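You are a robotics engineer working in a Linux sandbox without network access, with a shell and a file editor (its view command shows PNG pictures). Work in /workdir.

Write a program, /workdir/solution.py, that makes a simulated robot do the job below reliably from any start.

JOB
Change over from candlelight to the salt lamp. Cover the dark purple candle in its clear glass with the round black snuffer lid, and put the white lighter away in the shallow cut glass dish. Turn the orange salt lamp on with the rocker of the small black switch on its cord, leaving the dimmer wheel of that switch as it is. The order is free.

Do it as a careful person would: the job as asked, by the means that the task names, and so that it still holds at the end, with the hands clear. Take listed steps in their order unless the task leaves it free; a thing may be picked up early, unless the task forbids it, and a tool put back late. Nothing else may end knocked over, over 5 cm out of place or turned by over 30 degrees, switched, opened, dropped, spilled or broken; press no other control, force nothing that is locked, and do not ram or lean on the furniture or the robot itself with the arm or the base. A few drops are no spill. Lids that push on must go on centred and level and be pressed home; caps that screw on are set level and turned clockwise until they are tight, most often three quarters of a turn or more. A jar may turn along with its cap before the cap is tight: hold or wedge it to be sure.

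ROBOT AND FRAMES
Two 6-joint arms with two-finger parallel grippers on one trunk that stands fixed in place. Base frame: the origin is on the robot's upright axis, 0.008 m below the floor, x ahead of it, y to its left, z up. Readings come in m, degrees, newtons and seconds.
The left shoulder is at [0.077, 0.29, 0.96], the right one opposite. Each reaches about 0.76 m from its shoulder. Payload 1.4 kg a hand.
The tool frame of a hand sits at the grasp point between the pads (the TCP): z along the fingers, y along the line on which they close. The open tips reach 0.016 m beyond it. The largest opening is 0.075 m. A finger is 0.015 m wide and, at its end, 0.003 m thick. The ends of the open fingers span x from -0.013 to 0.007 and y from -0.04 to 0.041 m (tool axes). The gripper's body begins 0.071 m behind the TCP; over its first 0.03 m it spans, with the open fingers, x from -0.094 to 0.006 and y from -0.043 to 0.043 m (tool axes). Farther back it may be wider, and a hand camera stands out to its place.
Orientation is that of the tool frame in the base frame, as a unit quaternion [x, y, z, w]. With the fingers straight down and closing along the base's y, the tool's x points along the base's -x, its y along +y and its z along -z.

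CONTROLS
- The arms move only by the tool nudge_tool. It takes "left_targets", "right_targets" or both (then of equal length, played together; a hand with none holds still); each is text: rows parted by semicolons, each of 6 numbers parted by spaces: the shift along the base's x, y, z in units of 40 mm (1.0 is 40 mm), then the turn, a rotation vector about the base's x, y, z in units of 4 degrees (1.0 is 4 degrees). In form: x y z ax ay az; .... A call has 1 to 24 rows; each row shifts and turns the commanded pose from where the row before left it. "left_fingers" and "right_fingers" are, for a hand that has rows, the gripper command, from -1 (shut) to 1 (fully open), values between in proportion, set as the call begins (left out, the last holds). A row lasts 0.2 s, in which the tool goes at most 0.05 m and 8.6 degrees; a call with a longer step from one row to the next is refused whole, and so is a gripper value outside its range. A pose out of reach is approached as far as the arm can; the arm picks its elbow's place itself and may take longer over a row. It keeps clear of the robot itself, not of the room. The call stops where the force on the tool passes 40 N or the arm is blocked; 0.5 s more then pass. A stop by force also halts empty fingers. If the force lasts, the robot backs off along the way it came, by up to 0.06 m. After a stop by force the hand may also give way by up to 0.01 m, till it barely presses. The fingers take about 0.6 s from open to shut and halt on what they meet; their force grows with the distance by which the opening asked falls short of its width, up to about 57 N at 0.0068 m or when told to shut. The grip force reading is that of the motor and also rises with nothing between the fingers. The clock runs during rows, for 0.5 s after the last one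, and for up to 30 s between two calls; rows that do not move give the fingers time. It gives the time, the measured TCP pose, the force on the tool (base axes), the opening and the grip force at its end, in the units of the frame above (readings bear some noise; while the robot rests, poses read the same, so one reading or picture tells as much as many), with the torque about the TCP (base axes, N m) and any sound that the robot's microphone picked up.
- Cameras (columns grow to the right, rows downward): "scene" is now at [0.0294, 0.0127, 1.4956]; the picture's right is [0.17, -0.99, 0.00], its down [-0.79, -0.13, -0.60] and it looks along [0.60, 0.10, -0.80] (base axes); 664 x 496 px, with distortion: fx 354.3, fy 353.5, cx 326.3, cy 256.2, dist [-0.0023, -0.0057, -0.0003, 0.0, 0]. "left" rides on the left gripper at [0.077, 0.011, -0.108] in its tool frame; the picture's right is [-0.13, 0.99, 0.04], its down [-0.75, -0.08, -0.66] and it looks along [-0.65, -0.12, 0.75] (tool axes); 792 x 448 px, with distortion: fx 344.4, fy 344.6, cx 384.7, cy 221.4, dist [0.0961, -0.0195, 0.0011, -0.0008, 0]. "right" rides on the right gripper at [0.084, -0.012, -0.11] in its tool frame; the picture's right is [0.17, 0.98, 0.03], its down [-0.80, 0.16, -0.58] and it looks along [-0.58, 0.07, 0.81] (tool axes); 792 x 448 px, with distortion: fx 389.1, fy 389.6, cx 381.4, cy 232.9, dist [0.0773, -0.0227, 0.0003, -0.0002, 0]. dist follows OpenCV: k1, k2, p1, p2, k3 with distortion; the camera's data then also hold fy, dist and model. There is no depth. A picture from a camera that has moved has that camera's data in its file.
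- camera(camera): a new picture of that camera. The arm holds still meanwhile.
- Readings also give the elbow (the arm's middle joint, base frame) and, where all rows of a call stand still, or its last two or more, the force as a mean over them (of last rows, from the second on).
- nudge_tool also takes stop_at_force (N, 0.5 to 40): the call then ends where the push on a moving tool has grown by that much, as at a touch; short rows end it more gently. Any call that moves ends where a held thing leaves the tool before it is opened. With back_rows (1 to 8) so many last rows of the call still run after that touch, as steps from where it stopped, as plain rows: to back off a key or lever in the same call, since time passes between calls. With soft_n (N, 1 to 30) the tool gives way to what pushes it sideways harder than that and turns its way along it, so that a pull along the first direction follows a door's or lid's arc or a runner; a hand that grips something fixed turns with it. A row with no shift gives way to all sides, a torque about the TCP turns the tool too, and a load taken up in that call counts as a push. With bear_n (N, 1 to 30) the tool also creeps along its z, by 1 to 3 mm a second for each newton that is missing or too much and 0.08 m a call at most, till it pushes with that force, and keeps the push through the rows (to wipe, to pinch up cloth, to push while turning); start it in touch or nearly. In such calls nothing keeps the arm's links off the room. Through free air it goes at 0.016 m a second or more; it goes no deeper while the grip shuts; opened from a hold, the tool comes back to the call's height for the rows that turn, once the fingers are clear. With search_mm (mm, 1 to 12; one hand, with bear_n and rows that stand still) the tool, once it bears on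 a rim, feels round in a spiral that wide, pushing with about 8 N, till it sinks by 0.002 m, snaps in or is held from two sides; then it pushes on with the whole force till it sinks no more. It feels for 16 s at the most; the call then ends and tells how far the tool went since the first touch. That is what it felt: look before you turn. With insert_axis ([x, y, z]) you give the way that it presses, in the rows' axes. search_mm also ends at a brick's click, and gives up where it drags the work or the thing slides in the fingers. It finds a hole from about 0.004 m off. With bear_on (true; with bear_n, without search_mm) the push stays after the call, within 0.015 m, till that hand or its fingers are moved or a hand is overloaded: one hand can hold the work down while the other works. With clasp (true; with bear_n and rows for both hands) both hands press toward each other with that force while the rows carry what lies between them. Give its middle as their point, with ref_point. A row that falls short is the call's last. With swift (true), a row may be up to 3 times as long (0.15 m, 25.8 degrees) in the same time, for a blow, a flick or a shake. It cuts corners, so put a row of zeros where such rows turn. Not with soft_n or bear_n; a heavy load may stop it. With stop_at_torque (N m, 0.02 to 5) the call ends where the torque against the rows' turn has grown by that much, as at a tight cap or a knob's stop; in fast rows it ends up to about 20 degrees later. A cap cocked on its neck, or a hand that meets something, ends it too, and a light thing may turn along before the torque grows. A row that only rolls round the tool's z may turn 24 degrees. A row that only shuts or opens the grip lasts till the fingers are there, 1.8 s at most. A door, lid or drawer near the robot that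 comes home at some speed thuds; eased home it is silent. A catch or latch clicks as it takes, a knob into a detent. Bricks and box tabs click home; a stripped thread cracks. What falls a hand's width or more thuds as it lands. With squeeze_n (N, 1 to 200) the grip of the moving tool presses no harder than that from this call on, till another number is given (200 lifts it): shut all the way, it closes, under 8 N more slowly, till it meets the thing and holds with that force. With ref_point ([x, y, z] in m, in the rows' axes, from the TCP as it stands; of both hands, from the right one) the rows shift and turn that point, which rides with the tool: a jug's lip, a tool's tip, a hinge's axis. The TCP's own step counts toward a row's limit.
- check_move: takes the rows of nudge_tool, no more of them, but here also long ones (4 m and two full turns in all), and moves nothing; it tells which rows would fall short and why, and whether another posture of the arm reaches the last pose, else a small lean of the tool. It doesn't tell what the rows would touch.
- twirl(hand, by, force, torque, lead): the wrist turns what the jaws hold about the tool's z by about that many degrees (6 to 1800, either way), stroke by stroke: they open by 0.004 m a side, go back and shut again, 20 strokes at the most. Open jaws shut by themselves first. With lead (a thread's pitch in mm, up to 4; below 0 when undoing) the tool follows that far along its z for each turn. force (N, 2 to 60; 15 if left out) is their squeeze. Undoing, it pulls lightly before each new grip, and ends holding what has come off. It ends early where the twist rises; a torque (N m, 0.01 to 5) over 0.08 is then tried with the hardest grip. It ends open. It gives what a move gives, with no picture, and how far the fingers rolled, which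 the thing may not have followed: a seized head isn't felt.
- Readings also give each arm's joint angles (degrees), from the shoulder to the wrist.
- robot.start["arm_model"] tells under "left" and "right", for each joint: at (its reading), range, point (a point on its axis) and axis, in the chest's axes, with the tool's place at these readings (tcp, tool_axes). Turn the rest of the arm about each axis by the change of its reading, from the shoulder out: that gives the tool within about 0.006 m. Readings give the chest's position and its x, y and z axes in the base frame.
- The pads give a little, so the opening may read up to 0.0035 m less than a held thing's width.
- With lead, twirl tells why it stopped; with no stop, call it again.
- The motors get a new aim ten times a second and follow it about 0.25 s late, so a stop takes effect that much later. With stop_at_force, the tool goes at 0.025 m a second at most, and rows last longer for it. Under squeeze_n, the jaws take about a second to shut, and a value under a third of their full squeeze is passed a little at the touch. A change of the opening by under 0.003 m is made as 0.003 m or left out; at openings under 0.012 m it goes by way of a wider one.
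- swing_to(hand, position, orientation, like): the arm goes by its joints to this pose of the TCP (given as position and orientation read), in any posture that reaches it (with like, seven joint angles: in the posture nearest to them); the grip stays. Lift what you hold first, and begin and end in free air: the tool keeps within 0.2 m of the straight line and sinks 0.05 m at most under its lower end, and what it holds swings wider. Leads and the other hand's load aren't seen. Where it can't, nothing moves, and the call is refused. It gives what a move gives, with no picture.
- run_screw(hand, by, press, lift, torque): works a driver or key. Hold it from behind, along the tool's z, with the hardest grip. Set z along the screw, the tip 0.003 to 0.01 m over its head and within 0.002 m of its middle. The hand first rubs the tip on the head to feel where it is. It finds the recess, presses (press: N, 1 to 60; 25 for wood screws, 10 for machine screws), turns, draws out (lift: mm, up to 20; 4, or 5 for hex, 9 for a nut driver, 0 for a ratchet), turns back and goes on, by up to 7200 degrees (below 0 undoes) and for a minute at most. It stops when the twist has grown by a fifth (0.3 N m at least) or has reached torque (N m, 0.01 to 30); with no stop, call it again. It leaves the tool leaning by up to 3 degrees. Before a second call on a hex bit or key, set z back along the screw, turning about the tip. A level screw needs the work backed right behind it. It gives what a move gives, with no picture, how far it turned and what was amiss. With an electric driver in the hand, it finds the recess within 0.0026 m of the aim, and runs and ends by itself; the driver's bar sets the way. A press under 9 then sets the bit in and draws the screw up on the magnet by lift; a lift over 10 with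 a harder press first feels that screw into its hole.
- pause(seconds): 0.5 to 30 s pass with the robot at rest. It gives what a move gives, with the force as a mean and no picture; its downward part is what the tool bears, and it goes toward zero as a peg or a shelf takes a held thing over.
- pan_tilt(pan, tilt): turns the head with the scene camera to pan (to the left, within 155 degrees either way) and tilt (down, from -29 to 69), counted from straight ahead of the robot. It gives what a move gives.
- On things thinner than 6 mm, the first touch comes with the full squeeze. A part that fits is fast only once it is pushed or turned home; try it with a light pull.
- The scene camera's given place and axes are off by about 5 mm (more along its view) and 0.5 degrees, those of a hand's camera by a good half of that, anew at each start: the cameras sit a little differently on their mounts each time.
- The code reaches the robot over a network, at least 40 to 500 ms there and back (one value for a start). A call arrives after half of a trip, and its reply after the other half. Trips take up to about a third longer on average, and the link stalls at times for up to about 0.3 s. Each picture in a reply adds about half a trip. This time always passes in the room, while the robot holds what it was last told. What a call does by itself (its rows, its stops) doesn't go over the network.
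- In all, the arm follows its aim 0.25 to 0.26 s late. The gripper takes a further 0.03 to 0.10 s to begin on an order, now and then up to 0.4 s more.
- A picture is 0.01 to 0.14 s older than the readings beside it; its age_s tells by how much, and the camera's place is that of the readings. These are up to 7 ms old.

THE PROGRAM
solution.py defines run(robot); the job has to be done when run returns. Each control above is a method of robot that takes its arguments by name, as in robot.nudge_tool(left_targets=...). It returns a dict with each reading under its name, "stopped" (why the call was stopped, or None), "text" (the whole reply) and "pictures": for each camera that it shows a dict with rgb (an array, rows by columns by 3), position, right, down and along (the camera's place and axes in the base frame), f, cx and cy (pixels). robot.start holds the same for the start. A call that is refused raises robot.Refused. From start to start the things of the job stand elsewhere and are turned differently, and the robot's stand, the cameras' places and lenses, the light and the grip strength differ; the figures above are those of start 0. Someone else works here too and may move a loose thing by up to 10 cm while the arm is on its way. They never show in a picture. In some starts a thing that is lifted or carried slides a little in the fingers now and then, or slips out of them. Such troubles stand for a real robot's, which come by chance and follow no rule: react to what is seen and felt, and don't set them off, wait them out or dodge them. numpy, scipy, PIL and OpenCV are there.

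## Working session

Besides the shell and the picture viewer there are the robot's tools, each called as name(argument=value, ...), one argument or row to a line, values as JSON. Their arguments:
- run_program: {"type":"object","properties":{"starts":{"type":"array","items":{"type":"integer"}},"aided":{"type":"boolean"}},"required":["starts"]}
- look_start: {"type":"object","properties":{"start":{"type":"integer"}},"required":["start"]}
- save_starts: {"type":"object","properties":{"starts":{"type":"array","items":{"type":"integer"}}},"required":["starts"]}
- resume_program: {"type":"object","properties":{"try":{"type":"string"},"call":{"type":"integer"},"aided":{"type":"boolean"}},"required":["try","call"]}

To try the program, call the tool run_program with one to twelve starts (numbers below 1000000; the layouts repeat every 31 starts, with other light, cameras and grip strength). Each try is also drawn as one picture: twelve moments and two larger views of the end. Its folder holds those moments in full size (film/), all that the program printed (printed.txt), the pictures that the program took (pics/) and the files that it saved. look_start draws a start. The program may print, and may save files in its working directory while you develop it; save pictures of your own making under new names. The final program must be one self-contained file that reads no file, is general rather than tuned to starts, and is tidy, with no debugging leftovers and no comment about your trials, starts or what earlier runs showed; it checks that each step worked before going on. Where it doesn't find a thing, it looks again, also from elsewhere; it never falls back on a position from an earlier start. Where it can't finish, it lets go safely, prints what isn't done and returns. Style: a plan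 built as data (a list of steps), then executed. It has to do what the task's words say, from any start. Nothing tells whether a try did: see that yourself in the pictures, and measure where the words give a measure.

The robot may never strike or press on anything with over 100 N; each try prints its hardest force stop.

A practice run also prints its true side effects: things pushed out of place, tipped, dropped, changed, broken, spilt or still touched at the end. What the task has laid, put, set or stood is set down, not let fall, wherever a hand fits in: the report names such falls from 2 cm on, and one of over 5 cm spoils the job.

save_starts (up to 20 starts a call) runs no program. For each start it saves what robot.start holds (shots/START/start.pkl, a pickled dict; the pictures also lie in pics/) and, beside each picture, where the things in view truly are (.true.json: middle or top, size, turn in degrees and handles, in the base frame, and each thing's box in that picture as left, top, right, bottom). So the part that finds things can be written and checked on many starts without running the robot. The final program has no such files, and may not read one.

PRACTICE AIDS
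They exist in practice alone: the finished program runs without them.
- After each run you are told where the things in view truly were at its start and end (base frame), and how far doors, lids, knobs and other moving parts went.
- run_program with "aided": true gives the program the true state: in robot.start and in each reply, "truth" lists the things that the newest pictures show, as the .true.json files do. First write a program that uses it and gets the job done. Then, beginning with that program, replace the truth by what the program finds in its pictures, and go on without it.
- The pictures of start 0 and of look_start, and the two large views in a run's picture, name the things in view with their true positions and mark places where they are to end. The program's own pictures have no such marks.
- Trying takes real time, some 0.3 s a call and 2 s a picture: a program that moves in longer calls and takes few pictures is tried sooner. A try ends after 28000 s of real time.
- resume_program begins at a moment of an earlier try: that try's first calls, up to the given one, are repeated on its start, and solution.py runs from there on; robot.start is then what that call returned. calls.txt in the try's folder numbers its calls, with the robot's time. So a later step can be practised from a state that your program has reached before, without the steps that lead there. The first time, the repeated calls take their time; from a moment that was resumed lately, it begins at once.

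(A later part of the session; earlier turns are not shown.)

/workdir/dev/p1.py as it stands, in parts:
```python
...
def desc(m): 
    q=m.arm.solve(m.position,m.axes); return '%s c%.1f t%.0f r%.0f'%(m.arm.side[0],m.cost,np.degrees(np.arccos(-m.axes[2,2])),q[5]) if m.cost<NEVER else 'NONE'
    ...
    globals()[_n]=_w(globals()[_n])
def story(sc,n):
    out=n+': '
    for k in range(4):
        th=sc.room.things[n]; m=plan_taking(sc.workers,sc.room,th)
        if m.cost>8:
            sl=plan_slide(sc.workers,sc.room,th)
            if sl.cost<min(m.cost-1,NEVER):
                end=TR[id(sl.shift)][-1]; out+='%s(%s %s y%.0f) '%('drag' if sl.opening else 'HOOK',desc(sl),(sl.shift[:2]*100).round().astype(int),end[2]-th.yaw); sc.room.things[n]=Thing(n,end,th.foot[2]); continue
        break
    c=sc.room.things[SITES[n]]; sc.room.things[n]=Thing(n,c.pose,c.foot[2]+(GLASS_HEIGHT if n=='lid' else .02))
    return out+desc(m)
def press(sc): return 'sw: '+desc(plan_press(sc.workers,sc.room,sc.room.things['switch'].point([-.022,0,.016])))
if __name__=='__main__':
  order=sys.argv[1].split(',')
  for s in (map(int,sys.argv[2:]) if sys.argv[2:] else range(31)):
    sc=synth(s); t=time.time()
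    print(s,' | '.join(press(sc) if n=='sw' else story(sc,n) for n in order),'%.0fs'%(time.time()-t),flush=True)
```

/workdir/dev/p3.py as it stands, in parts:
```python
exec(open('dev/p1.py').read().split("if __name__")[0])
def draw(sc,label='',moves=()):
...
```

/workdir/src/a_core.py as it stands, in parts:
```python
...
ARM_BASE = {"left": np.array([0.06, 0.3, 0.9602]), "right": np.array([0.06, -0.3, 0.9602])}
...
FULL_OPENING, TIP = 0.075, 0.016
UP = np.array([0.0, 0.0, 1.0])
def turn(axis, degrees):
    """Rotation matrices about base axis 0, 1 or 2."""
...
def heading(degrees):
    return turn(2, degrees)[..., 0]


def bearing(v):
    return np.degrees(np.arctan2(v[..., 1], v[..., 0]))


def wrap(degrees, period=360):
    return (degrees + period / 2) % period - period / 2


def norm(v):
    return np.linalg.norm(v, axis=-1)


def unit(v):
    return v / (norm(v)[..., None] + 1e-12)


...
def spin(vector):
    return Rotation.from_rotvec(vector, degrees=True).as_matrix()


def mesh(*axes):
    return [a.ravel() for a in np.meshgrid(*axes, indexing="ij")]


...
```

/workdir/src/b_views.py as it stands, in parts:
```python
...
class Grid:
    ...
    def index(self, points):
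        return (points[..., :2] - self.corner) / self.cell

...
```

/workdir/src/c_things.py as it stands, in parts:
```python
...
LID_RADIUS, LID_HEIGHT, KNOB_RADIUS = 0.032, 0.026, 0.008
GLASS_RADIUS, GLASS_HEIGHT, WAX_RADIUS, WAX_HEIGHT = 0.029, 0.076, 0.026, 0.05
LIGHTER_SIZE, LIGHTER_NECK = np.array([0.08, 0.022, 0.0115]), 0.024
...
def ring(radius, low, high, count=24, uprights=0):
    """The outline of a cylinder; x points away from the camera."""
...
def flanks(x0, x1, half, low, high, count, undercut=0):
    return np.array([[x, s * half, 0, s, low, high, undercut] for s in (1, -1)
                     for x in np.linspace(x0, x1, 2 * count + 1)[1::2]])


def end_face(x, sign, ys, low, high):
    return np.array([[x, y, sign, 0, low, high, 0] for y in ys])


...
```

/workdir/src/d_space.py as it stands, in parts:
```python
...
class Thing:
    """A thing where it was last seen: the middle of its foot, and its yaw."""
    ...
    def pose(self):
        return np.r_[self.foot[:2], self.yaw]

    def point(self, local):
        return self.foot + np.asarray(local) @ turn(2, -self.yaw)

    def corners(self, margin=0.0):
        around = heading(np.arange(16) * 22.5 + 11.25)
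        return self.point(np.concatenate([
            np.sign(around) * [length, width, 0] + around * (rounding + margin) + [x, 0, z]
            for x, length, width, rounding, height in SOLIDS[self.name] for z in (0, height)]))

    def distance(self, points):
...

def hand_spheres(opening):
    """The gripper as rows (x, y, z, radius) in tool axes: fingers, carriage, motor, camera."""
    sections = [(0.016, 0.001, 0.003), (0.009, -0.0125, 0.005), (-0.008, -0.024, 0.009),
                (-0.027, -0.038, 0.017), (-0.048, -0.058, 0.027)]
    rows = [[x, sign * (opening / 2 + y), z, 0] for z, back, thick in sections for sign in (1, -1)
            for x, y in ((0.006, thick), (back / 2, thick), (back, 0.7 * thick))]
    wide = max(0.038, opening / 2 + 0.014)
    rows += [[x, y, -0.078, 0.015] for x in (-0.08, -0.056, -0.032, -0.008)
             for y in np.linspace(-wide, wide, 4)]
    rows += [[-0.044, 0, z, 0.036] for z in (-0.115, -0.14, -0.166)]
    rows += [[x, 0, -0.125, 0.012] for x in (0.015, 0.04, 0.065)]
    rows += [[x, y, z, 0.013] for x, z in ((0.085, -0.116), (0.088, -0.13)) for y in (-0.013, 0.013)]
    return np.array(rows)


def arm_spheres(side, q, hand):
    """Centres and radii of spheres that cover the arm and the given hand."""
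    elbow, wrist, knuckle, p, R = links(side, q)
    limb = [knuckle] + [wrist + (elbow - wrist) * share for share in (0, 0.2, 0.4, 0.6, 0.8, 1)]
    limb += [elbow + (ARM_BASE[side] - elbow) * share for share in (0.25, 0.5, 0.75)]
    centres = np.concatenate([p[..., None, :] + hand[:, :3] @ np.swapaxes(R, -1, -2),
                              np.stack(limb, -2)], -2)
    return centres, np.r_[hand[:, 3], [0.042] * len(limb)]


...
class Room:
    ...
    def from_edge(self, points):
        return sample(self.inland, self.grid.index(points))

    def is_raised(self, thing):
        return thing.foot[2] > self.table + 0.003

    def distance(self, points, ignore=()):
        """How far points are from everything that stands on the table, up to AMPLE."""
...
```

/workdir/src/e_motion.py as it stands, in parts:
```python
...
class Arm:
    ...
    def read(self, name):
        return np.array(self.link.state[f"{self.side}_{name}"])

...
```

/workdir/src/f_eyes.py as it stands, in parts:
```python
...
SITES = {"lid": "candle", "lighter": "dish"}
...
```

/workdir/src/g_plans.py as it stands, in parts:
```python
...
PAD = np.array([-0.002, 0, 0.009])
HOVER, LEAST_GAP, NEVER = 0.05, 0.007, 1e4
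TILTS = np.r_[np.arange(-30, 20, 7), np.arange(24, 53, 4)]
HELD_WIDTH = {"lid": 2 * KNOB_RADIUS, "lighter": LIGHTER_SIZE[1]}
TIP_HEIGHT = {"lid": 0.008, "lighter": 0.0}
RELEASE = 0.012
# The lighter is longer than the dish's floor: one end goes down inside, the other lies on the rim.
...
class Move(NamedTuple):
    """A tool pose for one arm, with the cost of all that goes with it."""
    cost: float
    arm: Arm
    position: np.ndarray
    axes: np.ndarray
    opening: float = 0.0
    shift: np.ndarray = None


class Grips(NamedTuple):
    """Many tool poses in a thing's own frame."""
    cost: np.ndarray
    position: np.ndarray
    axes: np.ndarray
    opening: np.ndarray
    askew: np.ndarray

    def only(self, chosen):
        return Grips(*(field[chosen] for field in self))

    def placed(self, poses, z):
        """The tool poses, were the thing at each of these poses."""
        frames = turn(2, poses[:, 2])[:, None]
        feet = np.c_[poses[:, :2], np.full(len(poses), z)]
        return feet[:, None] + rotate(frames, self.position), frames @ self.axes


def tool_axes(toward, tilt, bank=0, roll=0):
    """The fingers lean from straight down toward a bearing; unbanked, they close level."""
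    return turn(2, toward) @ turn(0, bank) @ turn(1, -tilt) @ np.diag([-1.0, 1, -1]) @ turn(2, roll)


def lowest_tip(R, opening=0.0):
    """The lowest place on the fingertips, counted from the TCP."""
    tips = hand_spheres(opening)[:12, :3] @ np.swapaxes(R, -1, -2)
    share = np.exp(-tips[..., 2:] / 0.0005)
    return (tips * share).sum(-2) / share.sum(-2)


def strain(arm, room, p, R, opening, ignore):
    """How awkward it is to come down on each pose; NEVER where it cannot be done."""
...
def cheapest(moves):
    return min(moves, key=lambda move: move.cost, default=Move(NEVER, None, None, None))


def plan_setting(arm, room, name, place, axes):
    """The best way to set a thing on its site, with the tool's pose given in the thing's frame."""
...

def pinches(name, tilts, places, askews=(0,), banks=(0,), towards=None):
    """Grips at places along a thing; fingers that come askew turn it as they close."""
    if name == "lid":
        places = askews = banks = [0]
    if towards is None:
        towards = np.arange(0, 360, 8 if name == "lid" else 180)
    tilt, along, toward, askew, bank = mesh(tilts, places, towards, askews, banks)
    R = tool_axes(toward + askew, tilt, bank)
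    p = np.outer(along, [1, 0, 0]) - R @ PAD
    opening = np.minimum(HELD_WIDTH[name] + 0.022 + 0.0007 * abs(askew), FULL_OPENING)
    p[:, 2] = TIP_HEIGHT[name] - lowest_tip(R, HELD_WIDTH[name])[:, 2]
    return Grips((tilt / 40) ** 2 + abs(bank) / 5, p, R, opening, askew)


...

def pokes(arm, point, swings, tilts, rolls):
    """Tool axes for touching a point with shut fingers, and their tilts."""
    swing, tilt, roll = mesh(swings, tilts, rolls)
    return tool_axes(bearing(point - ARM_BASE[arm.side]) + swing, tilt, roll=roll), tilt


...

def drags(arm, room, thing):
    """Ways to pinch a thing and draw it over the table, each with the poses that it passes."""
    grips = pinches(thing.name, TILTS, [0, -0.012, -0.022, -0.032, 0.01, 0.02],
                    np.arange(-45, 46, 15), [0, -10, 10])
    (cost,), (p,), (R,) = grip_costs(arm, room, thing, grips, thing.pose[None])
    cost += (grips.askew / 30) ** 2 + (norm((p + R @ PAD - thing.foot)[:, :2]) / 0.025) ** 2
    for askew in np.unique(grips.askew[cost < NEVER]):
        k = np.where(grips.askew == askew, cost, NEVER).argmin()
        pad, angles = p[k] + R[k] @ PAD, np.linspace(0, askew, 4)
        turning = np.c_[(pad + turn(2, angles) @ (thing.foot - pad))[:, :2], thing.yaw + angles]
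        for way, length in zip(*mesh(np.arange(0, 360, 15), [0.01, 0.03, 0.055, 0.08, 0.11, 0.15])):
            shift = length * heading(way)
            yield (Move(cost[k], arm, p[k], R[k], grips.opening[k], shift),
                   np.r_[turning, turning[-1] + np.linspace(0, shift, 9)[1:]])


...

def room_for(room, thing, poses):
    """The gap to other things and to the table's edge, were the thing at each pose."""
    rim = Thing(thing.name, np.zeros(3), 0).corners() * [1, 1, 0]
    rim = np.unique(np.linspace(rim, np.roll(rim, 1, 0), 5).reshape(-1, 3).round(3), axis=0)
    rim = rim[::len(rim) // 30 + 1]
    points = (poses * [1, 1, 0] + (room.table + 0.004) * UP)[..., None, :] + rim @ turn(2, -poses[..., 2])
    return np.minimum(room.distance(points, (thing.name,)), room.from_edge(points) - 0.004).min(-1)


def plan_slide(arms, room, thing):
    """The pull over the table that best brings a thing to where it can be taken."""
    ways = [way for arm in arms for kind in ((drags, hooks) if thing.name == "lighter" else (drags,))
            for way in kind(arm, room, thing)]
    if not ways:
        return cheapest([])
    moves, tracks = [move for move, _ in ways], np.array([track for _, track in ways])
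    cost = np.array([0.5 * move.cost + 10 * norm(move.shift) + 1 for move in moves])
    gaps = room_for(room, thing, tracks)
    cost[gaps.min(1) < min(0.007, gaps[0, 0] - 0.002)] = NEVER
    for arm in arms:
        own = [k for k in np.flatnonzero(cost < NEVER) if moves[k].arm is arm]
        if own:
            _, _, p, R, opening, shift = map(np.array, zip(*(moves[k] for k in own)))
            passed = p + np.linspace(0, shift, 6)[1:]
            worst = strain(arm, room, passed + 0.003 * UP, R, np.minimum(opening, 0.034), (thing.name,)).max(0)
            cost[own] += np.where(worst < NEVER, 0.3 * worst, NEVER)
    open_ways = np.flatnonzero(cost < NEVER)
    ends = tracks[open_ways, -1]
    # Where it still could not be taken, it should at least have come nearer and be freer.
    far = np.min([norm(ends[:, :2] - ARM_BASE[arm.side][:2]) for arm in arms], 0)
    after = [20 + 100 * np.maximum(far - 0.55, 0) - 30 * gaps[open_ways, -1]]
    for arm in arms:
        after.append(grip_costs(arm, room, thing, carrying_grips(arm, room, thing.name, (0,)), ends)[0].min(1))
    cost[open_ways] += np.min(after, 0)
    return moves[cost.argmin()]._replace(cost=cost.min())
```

resume_program(
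  try="010_start9",
  call=73,
  aided=true,
)

```text
start 9: the program ran to its end; ended at 308 s after 57 calls; force stops 0; side effects: none; picture: runs/019_start9/film.png
truly, at the start (base frame, m): candle snuffer lid middle [0.508, 0.026, 0.768], turned -89.0 degrees; glass candle middle [0.633, -0.107, 0.793], turned -11.0 degrees; lighter middle [0.708, -0.031, 0.761], turned 152.0 degrees; cut glass dish middle [0.612, 0.099, 0.766], turned -149.0 degrees; salt lamp switch middle [0.738, -0.208, 0.77], turned to -12.0 degrees (shut -12.0, open 12.0); lipstick cap middle [0.424, 0.12, 0.805], turned -169.0 degrees; lipstick cap middle [0.46, 0.09, 0.805], turned -149.0 degrees; lipstick middle [0.424, 0.12, 0.788], turned -169.0 degrees; lipstick middle [0.46, 0.09, 0.788], turned -149.0 degrees; lipstick cap middle [0.518, 0.192, 0.805], turned 180.0 degrees; lipstick middle [0.518, 0.192, 0.788], turned 180.0 degrees; palette lid middle [0.598, 0.238, 0.766], turned to -0.0 degrees (shut 0.0, open 135.0); eyeshadow palette middle [0.598, 0.238, 0.759], turned -82.0 degrees; eyeshadow pot lid middle [0.661, 0.187, 0.775], turned -137.0 degrees; eyeshadow pot middle [0.661, 0.187, 0.766], turned -137.0 degrees; lighter button middle [0.678, -0.008, 0.761], slid to -0.0 (shut 0.0, open 0.004)
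truly, at the end (base frame, m): candle snuffer lid middle [0.637, -0.106, 0.844], turned -110.0 degrees; glass candle middle [0.633, -0.107, 0.793], turned -11.0 degrees; lighter middle [0.708, -0.031, 0.761], turned 152.0 degrees; cut glass dish middle [0.612, 0.099, 0.766], turned -149.0 degrees; lighter button middle [0.678, -0.008, 0.761], slid to -0.0 (shut 0.0, open 0.004); glass lid middle [0.779, 0.026, 0.826], turned -141.0 degrees; makeup sponge middle [0.723, 0.123, 0.774]; glass swab bowl middle [0.779, 0.026, 0.781], turned -141.0 degrees; nail polish cap middle [0.719, 0.183, 0.793], turned -149.0 degrees; eyeshadow pot lid middle [0.661, 0.187, 0.775], turned -137.0 degrees; nail polish bottle middle [0.719, 0.183, 0.773], turned -149.0 degrees; eyeshadow pot middle [0.661, 0.187, 0.766], turned -137.0 degrees; black brow brush middle [0.835, 0.055, 0.858], turned -130.0 degrees; red blush brush middle [0.851, 0.043, 0.832], turned -158.0 degrees; small shader brush middle [0.848, 0.034, 0.835], turned -140.0 degrees; steel nail file middle [0.857, 0.073, 0.834], turned -148.0 degrees
truly, parts that move: salt lamp switch turns from -12 (shut) to 12 (open) degrees: -12 at the start, -12 to -12 on the way, -12 at the end; palette lid turns from 0 (shut) to 135 (open) degrees: -0 at the start, -0 to -0 on the way, -0 at the end; lighter button slides from 0 (shut) to 4 (open) mm: -0 at the start, -0 to -0 on the way, -0 at the end; dimmer dial turns from -120 (shut) to 120 (open) degrees: 120 at the start, 120 to 120 on the way, 120 at the end
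l 45 90 inl27 t45.5 tip-4.2 m8.4 F4 | t46.3 tip-4.9 m7.3 F6
l 64 90 inl31 t64.1 tip-4.3 m-9.7 F4 | t65.1 tip-5.0 m-11.9 F5
l 72 90 inl50 t71.9 tip7.6 m-11.3 F5 | t72.9 tip7.0 m-13.4 F6
r 64 -90 inl51 t64.5 tip-0.7 m-6.7 F2 | t65.8 tip-1.7 m-9.7 F5
r 72 -90 inl36 t72.3 tip12.1 m-7.5 F4 | t73.3 tip11.1 m-9.9 F5
r 70 60 inl87 t70.8 tip10.4 m-4.8 F5 | t72.0 tip11.6 m-5.1 F7
70 -60 no spot 0.0013738094270229345 0.08080443
l 66 35 inl56 t65.9 tip12.4 m-11.1 F4 | t66.4 tip12.1 m-12.1 F7
l 64 110 inl26 t63.8 tip18.1 m-7.8 F7 | t65.1 tip19.1 m-8.4 F7
r 64 -110 inl40 t64.6 tip22.2 m-4.8 F5 | t65.6 tip22.8 m-5.0 F4
r 60 0 inl34 t60.9 tip13.4 m-4.4 F3 | t61.0 tip12.9 m-5.3 F6
[array([  77.1,    6.5, -105.6]), array([  75.1,   -3.4, -104.4])]
```

```bash
cd /workdir && python3 - <<'E'
s=open('src/d_space.py').read()
a=s.index('def hand_spheres'); b=s.index('def arm_spheres')
s=s[:a]+'''def hand_spheres(opening):
    """The gripper as rows (x, y, z, radius) in tool axes: fingers, carriage, motor, camera."""
    sections = [(0.016, 0.001, 0.003), (0.009, -0.0125, 0.005), (-0.008, -0.024, 0.009),
                (-0.027, -0.038, 0.017), (-0.048, -0.058, 0.026)]
    rows = [[x, sign * (opening / 2 + y), z, 0] for z, back, thick in sections for sign in (1, -1)
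            for x, y in ((0.006, thick), (back / 2, thick), (back, 0.7 * thick))]
    rows += [[x, y, -0.074, 0.003] for x in np.linspace(-0.091, 0.003, 5)
             for y in np.linspace(-0.04, 0.04, 5)]
    rows += [[x, y, -0.095, 0.012] for x in (-0.082, -0.044, -0.006) for y in (-0.031, 0.031)]
    rows += [[-0.044, 0, z, 0.036] for z in (-0.115, -0.14, -0.166)]
    rows += [[x, 0, -0.125, 0.01] for x in (0.015, 0.038, 0.06)]
    rows += [[x, y, z, 0.011] for x, z in ((0.084, -0.116), (0.087, -0.13)) for y in (-0.012, 0.012)]
    return np.array(rows)


'''+s[b:]
open('src/d_space.py','w').write(s)

s=open('src/g_plans.py').read()
s=s.replace("0.05, 0.007, 1e4","0.05, 0.006, 1e4").replace("np.arange(24, 53, 4)]","np.arange(24, 43, 4), np.arange(43, 54, 2.5)]")
s=s.replace("    shift: np.ndarray = None\n","    end: tuple = None\n")
a=s.index('def pinches'); b=s.index('def pokes')
s=s[:a]+'''def pinches(name, tilt, along, toward, askew=0, bank=0):
    """Tool poses in a thing's frame for a grip that far along it."""
    R = tool_axes(toward + askew, tilt, bank)
    p = np.multiply.outer(along, [1, 0, 0]) - R @ PAD
    p[..., 2] = TIP_HEIGHT[name] - lowest_tip(R, HELD_WIDTH[name])[..., 2]
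    return p, R


def grips_for(arm, room, name):
    """All grips on a thing, dearer if they cannot also set it on its site.

    Fingers that come askew turn the lighter straight as they close."""
    reaches = [0] if name == "lid" else [0, -0.011, -0.022, -0.033, 0.011, 0.022]
    tilts, reaches = mesh(TILTS, reaches)
    settings = np.array([plan_setting(arm, room, name, *pinches(name, *hold, 0)).cost
                         for hold in zip(tilts, reaches)])
    if name == "lid":
        hold, toward, askew, bank = mesh(np.arange(len(tilts)), np.arange(0, 360, 6), [0], [0])
    else:
        hold, toward, askew, bank = mesh(np.arange(len(tilts)), [0, 180], np.arange(-45, 46, 9), [0, -12, 12])
    tilt, along = tilts[hold], reaches[hold] * heading(toward)[:, 0]
    cost = (np.minimum(settings[hold], RELAY) + (tilt / 40) ** 2 + (along / 0.017) ** 2
            + (askew / 20) ** 2 + abs(bank) / 5)
    opening = np.minimum(HELD_WIDTH[name] + 0.02 + 0.0007 * abs(askew), FULL_OPENING)
    grips = Grips(cost, *pinches(name, tilt, along, toward, askew, bank), opening, askew, bank)
    return grips.only(along < LIGHTER_NECK)


def grip_costs(arm, room, thing, grips, poses):
    p, R = grips.placed(poses, thing.foot[2])
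    ignore = (thing.name, "dish") if thing.name == "lighter" and room.is_raised(thing) else (thing.name,)
    return grips.cost + strain(arm, room, p, R, grips.opening, ignore), p, R


def plan_taking(choices, room, thing):
    moves = []
    for arm, grips in choices.items():
        (cost,), (p,), (R,) = grip_costs(arm, room, thing, grips, thing.pose[None])
        best = cost.argmin()
        moves.append(Move(cost[best], arm, p[best], R[best], grips.opening[best]))
    return cheapest(moves)


'''+s[b:]
s=s.replace("    askew: np.ndarray\n","    askew: np.ndarray\n    bank: np.ndarray\n").replace("RELEASE = 0.012","RELEASE, RELAY = 0.012, 10")
a=s.index('def drags')
s=s[:a]+'''def room_for(room, thing, poses):
    """The gap to other things and to the table's edge, were the thing at each pose."""
    rim = Thing(thing.name, np.zeros(3), 0).corners()[:16]
    rim = np.unique(np.linspace(rim, np.roll(rim, 1, 0), 2 if thing.name == "lid" else 7).reshape(-1, 3), axis=0)
    points = (poses * [1, 1, 0] + (room.table + 0.004) * UP)[..., None, :] + rim @ turn(2, -poses[..., 2])
    return np.minimum(room.distance(points, (thing.name,)), room.from_edge(points) - 0.004).min(-1)


def handy_poses(choices, room, thing):
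    """The free poses round a thing from which it could be taken, and what that would cost."""
    steps = np.arange(-0.18, 0.181, 0.015)
    yaws = [0] if thing.name == "lid" else np.arange(-90, 90, 18)
    poses = thing.pose + np.stack(mesh(steps, steps, yaws), 1)
    poses = poses[room_for(room, thing, poses) > 0.007]
    lying = Thing(thing.name, thing.pose, room.table)
    cost = np.min([grip_costs(arm, room, lying, grips.only((grips.bank == 0) & (grips.askew % 36 == 0)),
                              poses)[0].min(1) for arm, grips in choices.items()], 0)
    return poses[cost < NEVER], cost[cost < NEVER]


def pushed(thing, contact, shift):
    """The poses that a thing passes when a finger pushes it at one place."""
    poses, step = [thing.pose], shift / 8
    for _ in range(8):
        lever = turn(2, poses[-1][2]) @ contact
        angle = np.cross(lever, step)[2] / (0.033 ** 2 + lever @ lever)
        poses.append(poses[-1] + step - angle * np.cross(UP, lever) + np.degrees(angle) * UP)
    return np.array(poses)


def pushes(arm, room, thing):
    """Ways to set shut fingers beside a thing and shove it, each with the pose that it ends in."""
    R, tilt = pokes(arm, thing.foot, np.arange(-60, 61, 10), np.r_[10, 22, 32, np.arange(40, 65, 3)],
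                    np.arange(-110, 111, 10))
    fingers = hand_spheres(0)[:24, :3]
    fingers = np.linspace(fingers[:-6], fingers[6:], 8).reshape(-1, 3) @ np.swapaxes(R, 1, 2)
    tip = lowest_tip(R)
    low = fingers[..., 2] < tip[:, 2:] + 0.005
    if thing.name == "lid":
        rim = ring(KNOB_RADIUS, 0, 0, 12)
    else:
        end, half, _ = LIGHTER_SIZE / 2
        rim = np.r_[flanks(-end, end, half, 0, 0, 5), end_face(-end, -1, [0], 0, 0), end_face(end, 1, [0], 0, 0)]
    outward = unit((thing.foot - ARM_BASE[arm.side]) * [1, 1, 0])
    for place in rim:
        contact, inward = np.r_[place[:2], 0], thing.yaw + bearing(-place[2:4])
        front = fingers[np.arange(len(R)), np.where(low, fingers @ heading(inward), -1).argmax(1)]
        p = thing.point(contact) - 0.004 * heading(inward) - np.c_[front[:, :2], tip[:, 2]]
        p[:, 2] += TIP_HEIGHT[thing.name] + 0.003
        first = (tilt / 50) ** 2 + strain(arm, room, p, R, 0, (thing.name,))
        best = np.argsort(first)[:min(60, (first < NEVER).sum())]
        for way, length in zip(*mesh(inward + np.arange(-30, 31, 15), [0.015, 0.03, 0.045, 0.06])):
            shift = length * heading(way)
            poses = pushed(thing, contact, shift)
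            gaps = room_for(room, thing, poses)
            if (not len(best) or abs(way - inward - poses[-1, 2] + thing.yaw) > 40
                    or gaps.min() < min(0.007, gaps[0] - 0.002)):
                continue
            # The fingers may swing about the wrist on the way, so that the hand keeps its place.
            swings = spin(np.outer([0, 0.5, 1], np.cross(outward, UP)) * 330 * (shift @ outward))
            axes = swings[:, None] @ R[best]
            ends = p[best] + tip[best] + shift - lowest_tip(axes)
            last = strain(arm, room, ends, axes, 0, (thing.name,))
            cost = np.maximum(first[best], last + 1)
            swing, k = np.unravel_index(cost.argmin(), cost.shape)
            if cost.min() < NEVER:
                yield Move(3 + 0.4 * cost.min(), arm, p[best[k]], R[best[k]], 0,
                           (ends[swing, k], axes[swing, k], poses[-1]))


def plan_push(choices, room, thing):
    """The shove that best brings a thing toward where it can be taken."""
    goals, worth = handy_poses(choices, room, thing)
    moves = []
    for arm in choices:
        for move in pushes(arm, room, thing):
            miss = goals - move.end[2]
            left = np.hypot(norm(miss[:, :2]), 0.0005 * wrap(miss[:, 2], 180) * (thing.name != "lid"))
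            moves.append(move._replace(cost=move.cost + np.min(worth + 200 * left, initial=NEVER)))
    return cheapest(moves)


'''
open('src/g_plans.py','w').write(s)

s=open('dev/p1.py').read()
a=s.index('TR={}'); b=s.index('def press')
s=s[:a]+'''def story(sc,n):
    out=n+': '; ch={a:grips_for(a,sc.room,n) for a in sc.workers}
    for k in range(5):
        th=sc.room.things[n]; m=plan_taking(ch,sc.room,th)
        if m.cost>12:
            sl=plan_push(ch,sc.room,th)
            if sl.cost<min(m.cost-1,NEVER):
                end=sl.end[2]; out+='P(%s %s y%.0f) '%(desc(sl),((end-th.pose)[:2]*100).round().astype(int),end[2]-th.yaw); sc.room.things[n]=Thing(n,end,th.foot[2]); continue
        break
    if m.cost<NEVER:
        ask=wrap(bearing(np.cross(m.axes[:,1],UP))-th.yaw,180); F=turn(2,th.yaw+ask); al=((m.position+m.axes@PAD-th.foot)@heading(th.yaw))
        pl=np.array([al,0,0])-F.T@m.axes@PAD; pl[2]=m.position[2]-th.foot[2]
        out+=('a%.0f x%.0f '%(ask,al*1000) if n!='lid' else '')+('RELAY ' if plan_setting(m.arm,sc.room,n,pl,F.T@m.axes).cost>RELAY else '')
    c=sc.room.things[SITES[n]]; sc.room.things[n]=Thing(n,c.pose,c.foot[2]+(GLASS_HEIGHT if n=='lid' else .02))
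    return out+desc(m)
'''+s[b:]
open('dev/p1.py','w').write(s)
E
export OMP_NUM_THREADS=1; H="0 4 6 15 17 18 21 22 23 24 25 26 30"; python3 dev/p1.py lighter $H > /tmp/o2.txt 2>&1 & python3 dev/p1.py lid,lighter $H 2>&1; wait; cat /tmp/o2.txt
```

```text
0 lid: l c4.2 t36 r-20 | lighter: P(r c12.3 t58 r51 [-2  5] y19) a-9 x22 l c7.8 t46 r31 6s
4 lid: r c3.9 t28 r0 | lighter: P(r c15.4 t49 r-74 [-2  1] y22) P(l c11.6 t55 r93 [-3  0] y9) a18 x-22 l c6.3 t46 r11 14s
6 lid: r c5.0 t28 r9 | lighter: a18 x0 RELAY r c12.0 t32 r39 7s
15 lid: r c3.7 t24 r-1 | lighter: P(r c16.8 t43 r84 [0 1] y9) P(l c15.6 t40 r-84 [-1  0] y13) P(l c17.2 t61 r-77 [-1 -1] y-13) P(r c14.8 t46 r74 [0 1] y9) P(l c15.1 t64 r-52 [-1  0] y-13) NONE 40s
17 lid: l c4.2 t36 r-0 | lighter: P(r c20.3 t64 r68 [0 1] y-4) P(l c18.2 t61 r-39 [0 1] y-4) P(l c17.2 t52 r-43 [1 3] y-9) a18 x-22 l c11.4 t44 r22 13s
18 lid: r c3.9 t28 r2 | lighter: P(r c20.3 t49 r-85 [ 0 -1] y-9) P(r c16.5 t52 r57 [ 0 -2] y-20) P(r c13.9 t58 r37 [ 0 -1] y13) a9 x-22 r c7.9 t53 r-27 11s
21 lid: r c3.7 t24 r-3 | lighter: P(r c10.3 t49 r27 [-2  0] y38) a9 x11 l c4.8 t50 r13 12s
22 lid: r c4.8 t48 r-9 | lighter: P(l c15.4 t46 r-3 [0 1] y-13) a18 x-33 l c11.4 t46 r14 6s
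23 lid: r c4.0 t32 r2 | lighter: P(l c13.1 t52 r-37 [1 0] y-13) a-18 x0 r c10.0 t54 r-34 7s
24 lid: r c4.4 t40 r-4 | lighter: P(l c21.2 t46 r-98 [1 1] y-7) P(l c25.6 t46 r-87 [1 0] y-7) P(l c22.8 t49 r-85 [ 0 -1] y13) P(l c26.9 t52 r-93 [ 0 -1] y13) P(l c29.1 t52 r-86 [ 0 -1] y13) NONE 18s
25 lid: l c4.2 t36 r-1 | lighter: P(r c14.0 t55 r62 [0 2] y-26) a-18 x0 l c10.7 t54 r-2 7s
26 lid: r c4.0 t32 r3 | lighter: P(r c20.7 t55 r38 [ 0 -1] y7) P(r c21.3 t55 r-20 [0 1] y-13) P(r c22.9 t46 r-103 [1 0] y-13) NONE 15s
30 lid: l c9.5 t40 r-17 | lighter: P(l c16.0 t55 r-57 [-1 -2] y38) P(r c12.3 t58 r48 [ 1 -2] y38) a-18 x-22 r c6.8 t50 r-12 10s
0 lighter: P(r c11.5 t43 r94 [-2  5] y19) a-9 x22 l c7.4 t43 r32 4s
4 lighter: P(r c13.5 t52 r-73 [-6  2] y10) a27 x-11 l c8.4 t44 r27 5s
6 lighter: a27 x0 r c9.2 t43 r28 0s
15 lighter: P(r c15.7 t46 r74 [0 1] y9) P(l c14.2 t52 r-56 [-1  0] y4) P(r c15.1 t43 r83 [0 1] y13) P(l c13.6 t58 r-77 [-1  0] y-9) P(l c12.5 t58 r-78 [-3  3] y13) a-36 x-33 l c13.6 t41 r46 25s
17 lighter: P(r c19.9 t61 r67 [0 1] y-4) P(l c15.8 t55 r-44 [1 3] y-9) a9 x-22 l c10.4 t44 r25 6s
18 lighter: P(r c14.8 t52 r-61 [ 0 -3] y-31) P(r c13.7 t52 r34 [ 0 -1] y13) a9 x-22 r c8.1 t53 r-25 8s
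21 lighter: P(r c10.3 t46 r47 [-2  0] y38) a9 x11 l c4.2 t48 r14 10s
22 lighter: P(l c14.8 t46 r-3 [0 1] y-13) a18 x-33 l c10.6 t46 r14 5s
23 lighter: a-27 x-11 r c11.3 t54 r-36 1s
24 lighter: P(l c23.5 t55 r-81 [ 1 -3] y0) P(l c22.6 t52 r-78 [ 1 -1] y9) P(r c24.8 t49 r68 [0 1] y-13) P(r c24.9 t58 r64 [1 1] y-9) P(l c24.5 t55 r-75 [ 0 -1] y13) NONE 15s
25 lighter: P(r c13.3 t52 r61 [0 2] y-26) a-18 x0 l c10.3 t54 r-2 5s
26 lighter: P(r c21.7 t55 r48 [ 0 -1] y7) P(r c21.3 t55 r-90 [-1  0] y13) a36 x-22 r c14.5 t54 r27 11s
30 lighter: P(l c15.7 t52 r-56 [-1 -2] y38) P(r c11.2 t58 r48 [ 1 -2] y38) a-18 x-22 r c6.8 t50 r-12 8s
```

```bash
cd /workdir && wc -l src/*.py dev/*.py && cat build.sh && cat src/a_core.py
```

```text
   109 src/a_core.py
   305 src/b_views.py
   247 src/c_things.py
   185 src/d_space.py
   181 src/e_motion.py
   173 src/f_eyes.py
   234 src/g_plans.py
    87 src/h_job.py
    25 dev/base0.py
    77 dev/base1.py
     7 dev/calls.py
    78 dev/feas.py
    31 dev/fingerfit.py
    36 dev/fingerfit2.py
    37 dev/fiterr.py
    20 dev/fric.py
    51 dev/lib.py
    46 dev/logger.py
    44 dev/p1.py
     7 dev/p2.py
    15 dev/p3.py
    10 dev/plot.py
    30 dev/resume.py
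    16 dev/stiff.py
    24 dev/story.py
    70 dev/survey0.py
     7 dev/t10.py
    13 dev/t11.py
    24 dev/t12.py
    23 dev/t2.py
    13 dev/t3.py
    10 dev/t4.py
    18 dev/t5.py
    18 dev/t6.py
    10 dev/t7.py
     9 dev/t8.py
    11 dev/t9.py
     4 dev/x1.py
    17 dev/x2.py
    19 dev/x3.py
    27 dev/x4.py
    20 dev/x5.py
    29 dev/x6.py
  2417 total
#!/bin/bash
# usage: build.sh [dev files...]
cd /workdir; cat src/*.py "$@" > solution.py; python3 -m py_compile solution.py && wc -l solution.py
from copy import copy
from typing import Callable, NamedTuple

import cv2
import numpy as np
from scipy import ndimage
from scipy.sparse.csgraph import dijkstra
from scipy.spatial.transform import Rotation, Slerp

# ---------------------------------------------------------------------------
# Arm geometry. Joints: base yaw, shoulder, elbow, wrist pitch, wrist yaw, roll.
# ---------------------------------------------------------------------------

SIDES = ("left", "right")
ARM_BASE = {"left": np.array([0.06, 0.3, 0.9602]), "right": np.array([0.06, -0.3, 0.9602])}
UPPER_ARM, FOREARM, FOREARM_BEND = 0.264, np.hypot(0.245, 0.06), np.arctan2(0.06, 0.245)
JOINT_LOW = np.array([-140, -80, 24, -86, -80, -115])
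JOINT_HIGH = np.array([140, 115, 165, 86, 80, 115])
FOLDED = np.array([0.0, -10, 103, 78, 0, 0])
FULL_OPENING, TIP = 0.075, 0.016
UP = np.array([0.0, 0.0, 1.0])


def turn(axis, degrees):
    """Rotation matrices about base axis 0, 1 or 2."""
    angle = np.radians(np.asarray(degrees, float))
    i, j = (axis + 1) % 3, (axis + 2) % 3
    R = np.zeros(angle.shape + (3, 3))
    R[..., axis, axis] = 1
    R[..., i, i] = R[..., j, j] = np.cos(angle)
    R[..., j, i], R[..., i, j] = np.sin(angle), -np.sin(angle)
    return R


def heading(degrees):
    return turn(2, degrees)[..., 0]


def bearing(v):
    return np.degrees(np.arctan2(v[..., 1], v[..., 0]))


def wrap(degrees, period=360):
    return (degrees + period / 2) % period - period / 2


def norm(v):
    return np.linalg.norm(v, axis=-1)


def unit(v):
    return v / (norm(v)[..., None] + 1e-12)


def rotate(R, v):
    return (R @ np.asarray(v, float)[..., None])[..., 0]


def rotvec(R):
    return Rotation.from_matrix(R).as_rotvec(degrees=True)


def spin(vector):
    return Rotation.from_rotvec(vector, degrees=True).as_matrix()


def mesh(*axes):
    return [a.ravel() for a in np.meshgrid(*axes, indexing="ij")]


def links(side, q):
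    """Elbow, wrist, wrist yaw joint, TCP and tool axes at joint angles q."""
    R = turn(2, q[..., 0])
    shoulder = ARM_BASE[side] + R @ [0.02, 0, 0]
    R = R @ turn(1, q[..., 1])
    elbow = shoulder + R @ [0, 0, UPPER_ARM]
    R = R @ turn(1, q[..., 2] - 90)
    wrist = elbow + R @ [0.245, 0, 0.06]
    R = R @ turn(1, q[..., 3])
    knuckle = wrist + R @ [0.074, 0, 0.04]
    centre = wrist + R @ [0.074, 0, 0]
    R = R @ turn(2, q[..., 4]) @ turn(1, 90) @ turn(2, q[..., 5])
    return elbow, wrist, knuckle, centre + R @ [0.044, 0, 0.1663], R


def forward(side, q):
    return links(side, q)[3:]


def inverse(side, p, R):
    """Joint angles for tool poses; a pose out of reach gets a straight elbow."""
    centre = p - R @ [0.044, 0, 0.1663] - ARM_BASE[side]
    yaw = bearing(centre)
    local = turn(2, -yaw) @ R
    x, z = local[..., 0], local[..., 2]
    pitch = np.arctan2(-z[..., 2], z[..., 0])
    out = norm(centre[..., :2]) - 0.02 - 0.074 * np.cos(pitch)
    up = centre[..., 2] + 0.074 * np.sin(pitch)
    cosine = (out ** 2 + up ** 2 - UPPER_ARM ** 2 - FOREARM ** 2) / (2 * UPPER_ARM * FOREARM)
    bend = np.arccos(np.clip(cosine, -1, 1))
    rise = np.arctan2(up, out) + np.arctan2(FOREARM * np.sin(bend),
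                                            UPPER_ARM + FOREARM * np.cos(bend))
    elbow = bend + FOREARM_BEND
    under = np.stack([-np.sin(pitch), 0 * pitch, -np.cos(pitch)], -1)
    roll = np.arctan2((np.cross(under, x) * z).sum(-1), (under * x).sum(-1))
    return np.degrees(np.stack([np.radians(yaw), np.pi / 2 - rise, elbow, pitch + rise - elbow,
                                np.arcsin(np.clip(z[..., 1], -1, 1)), roll], -1))
```

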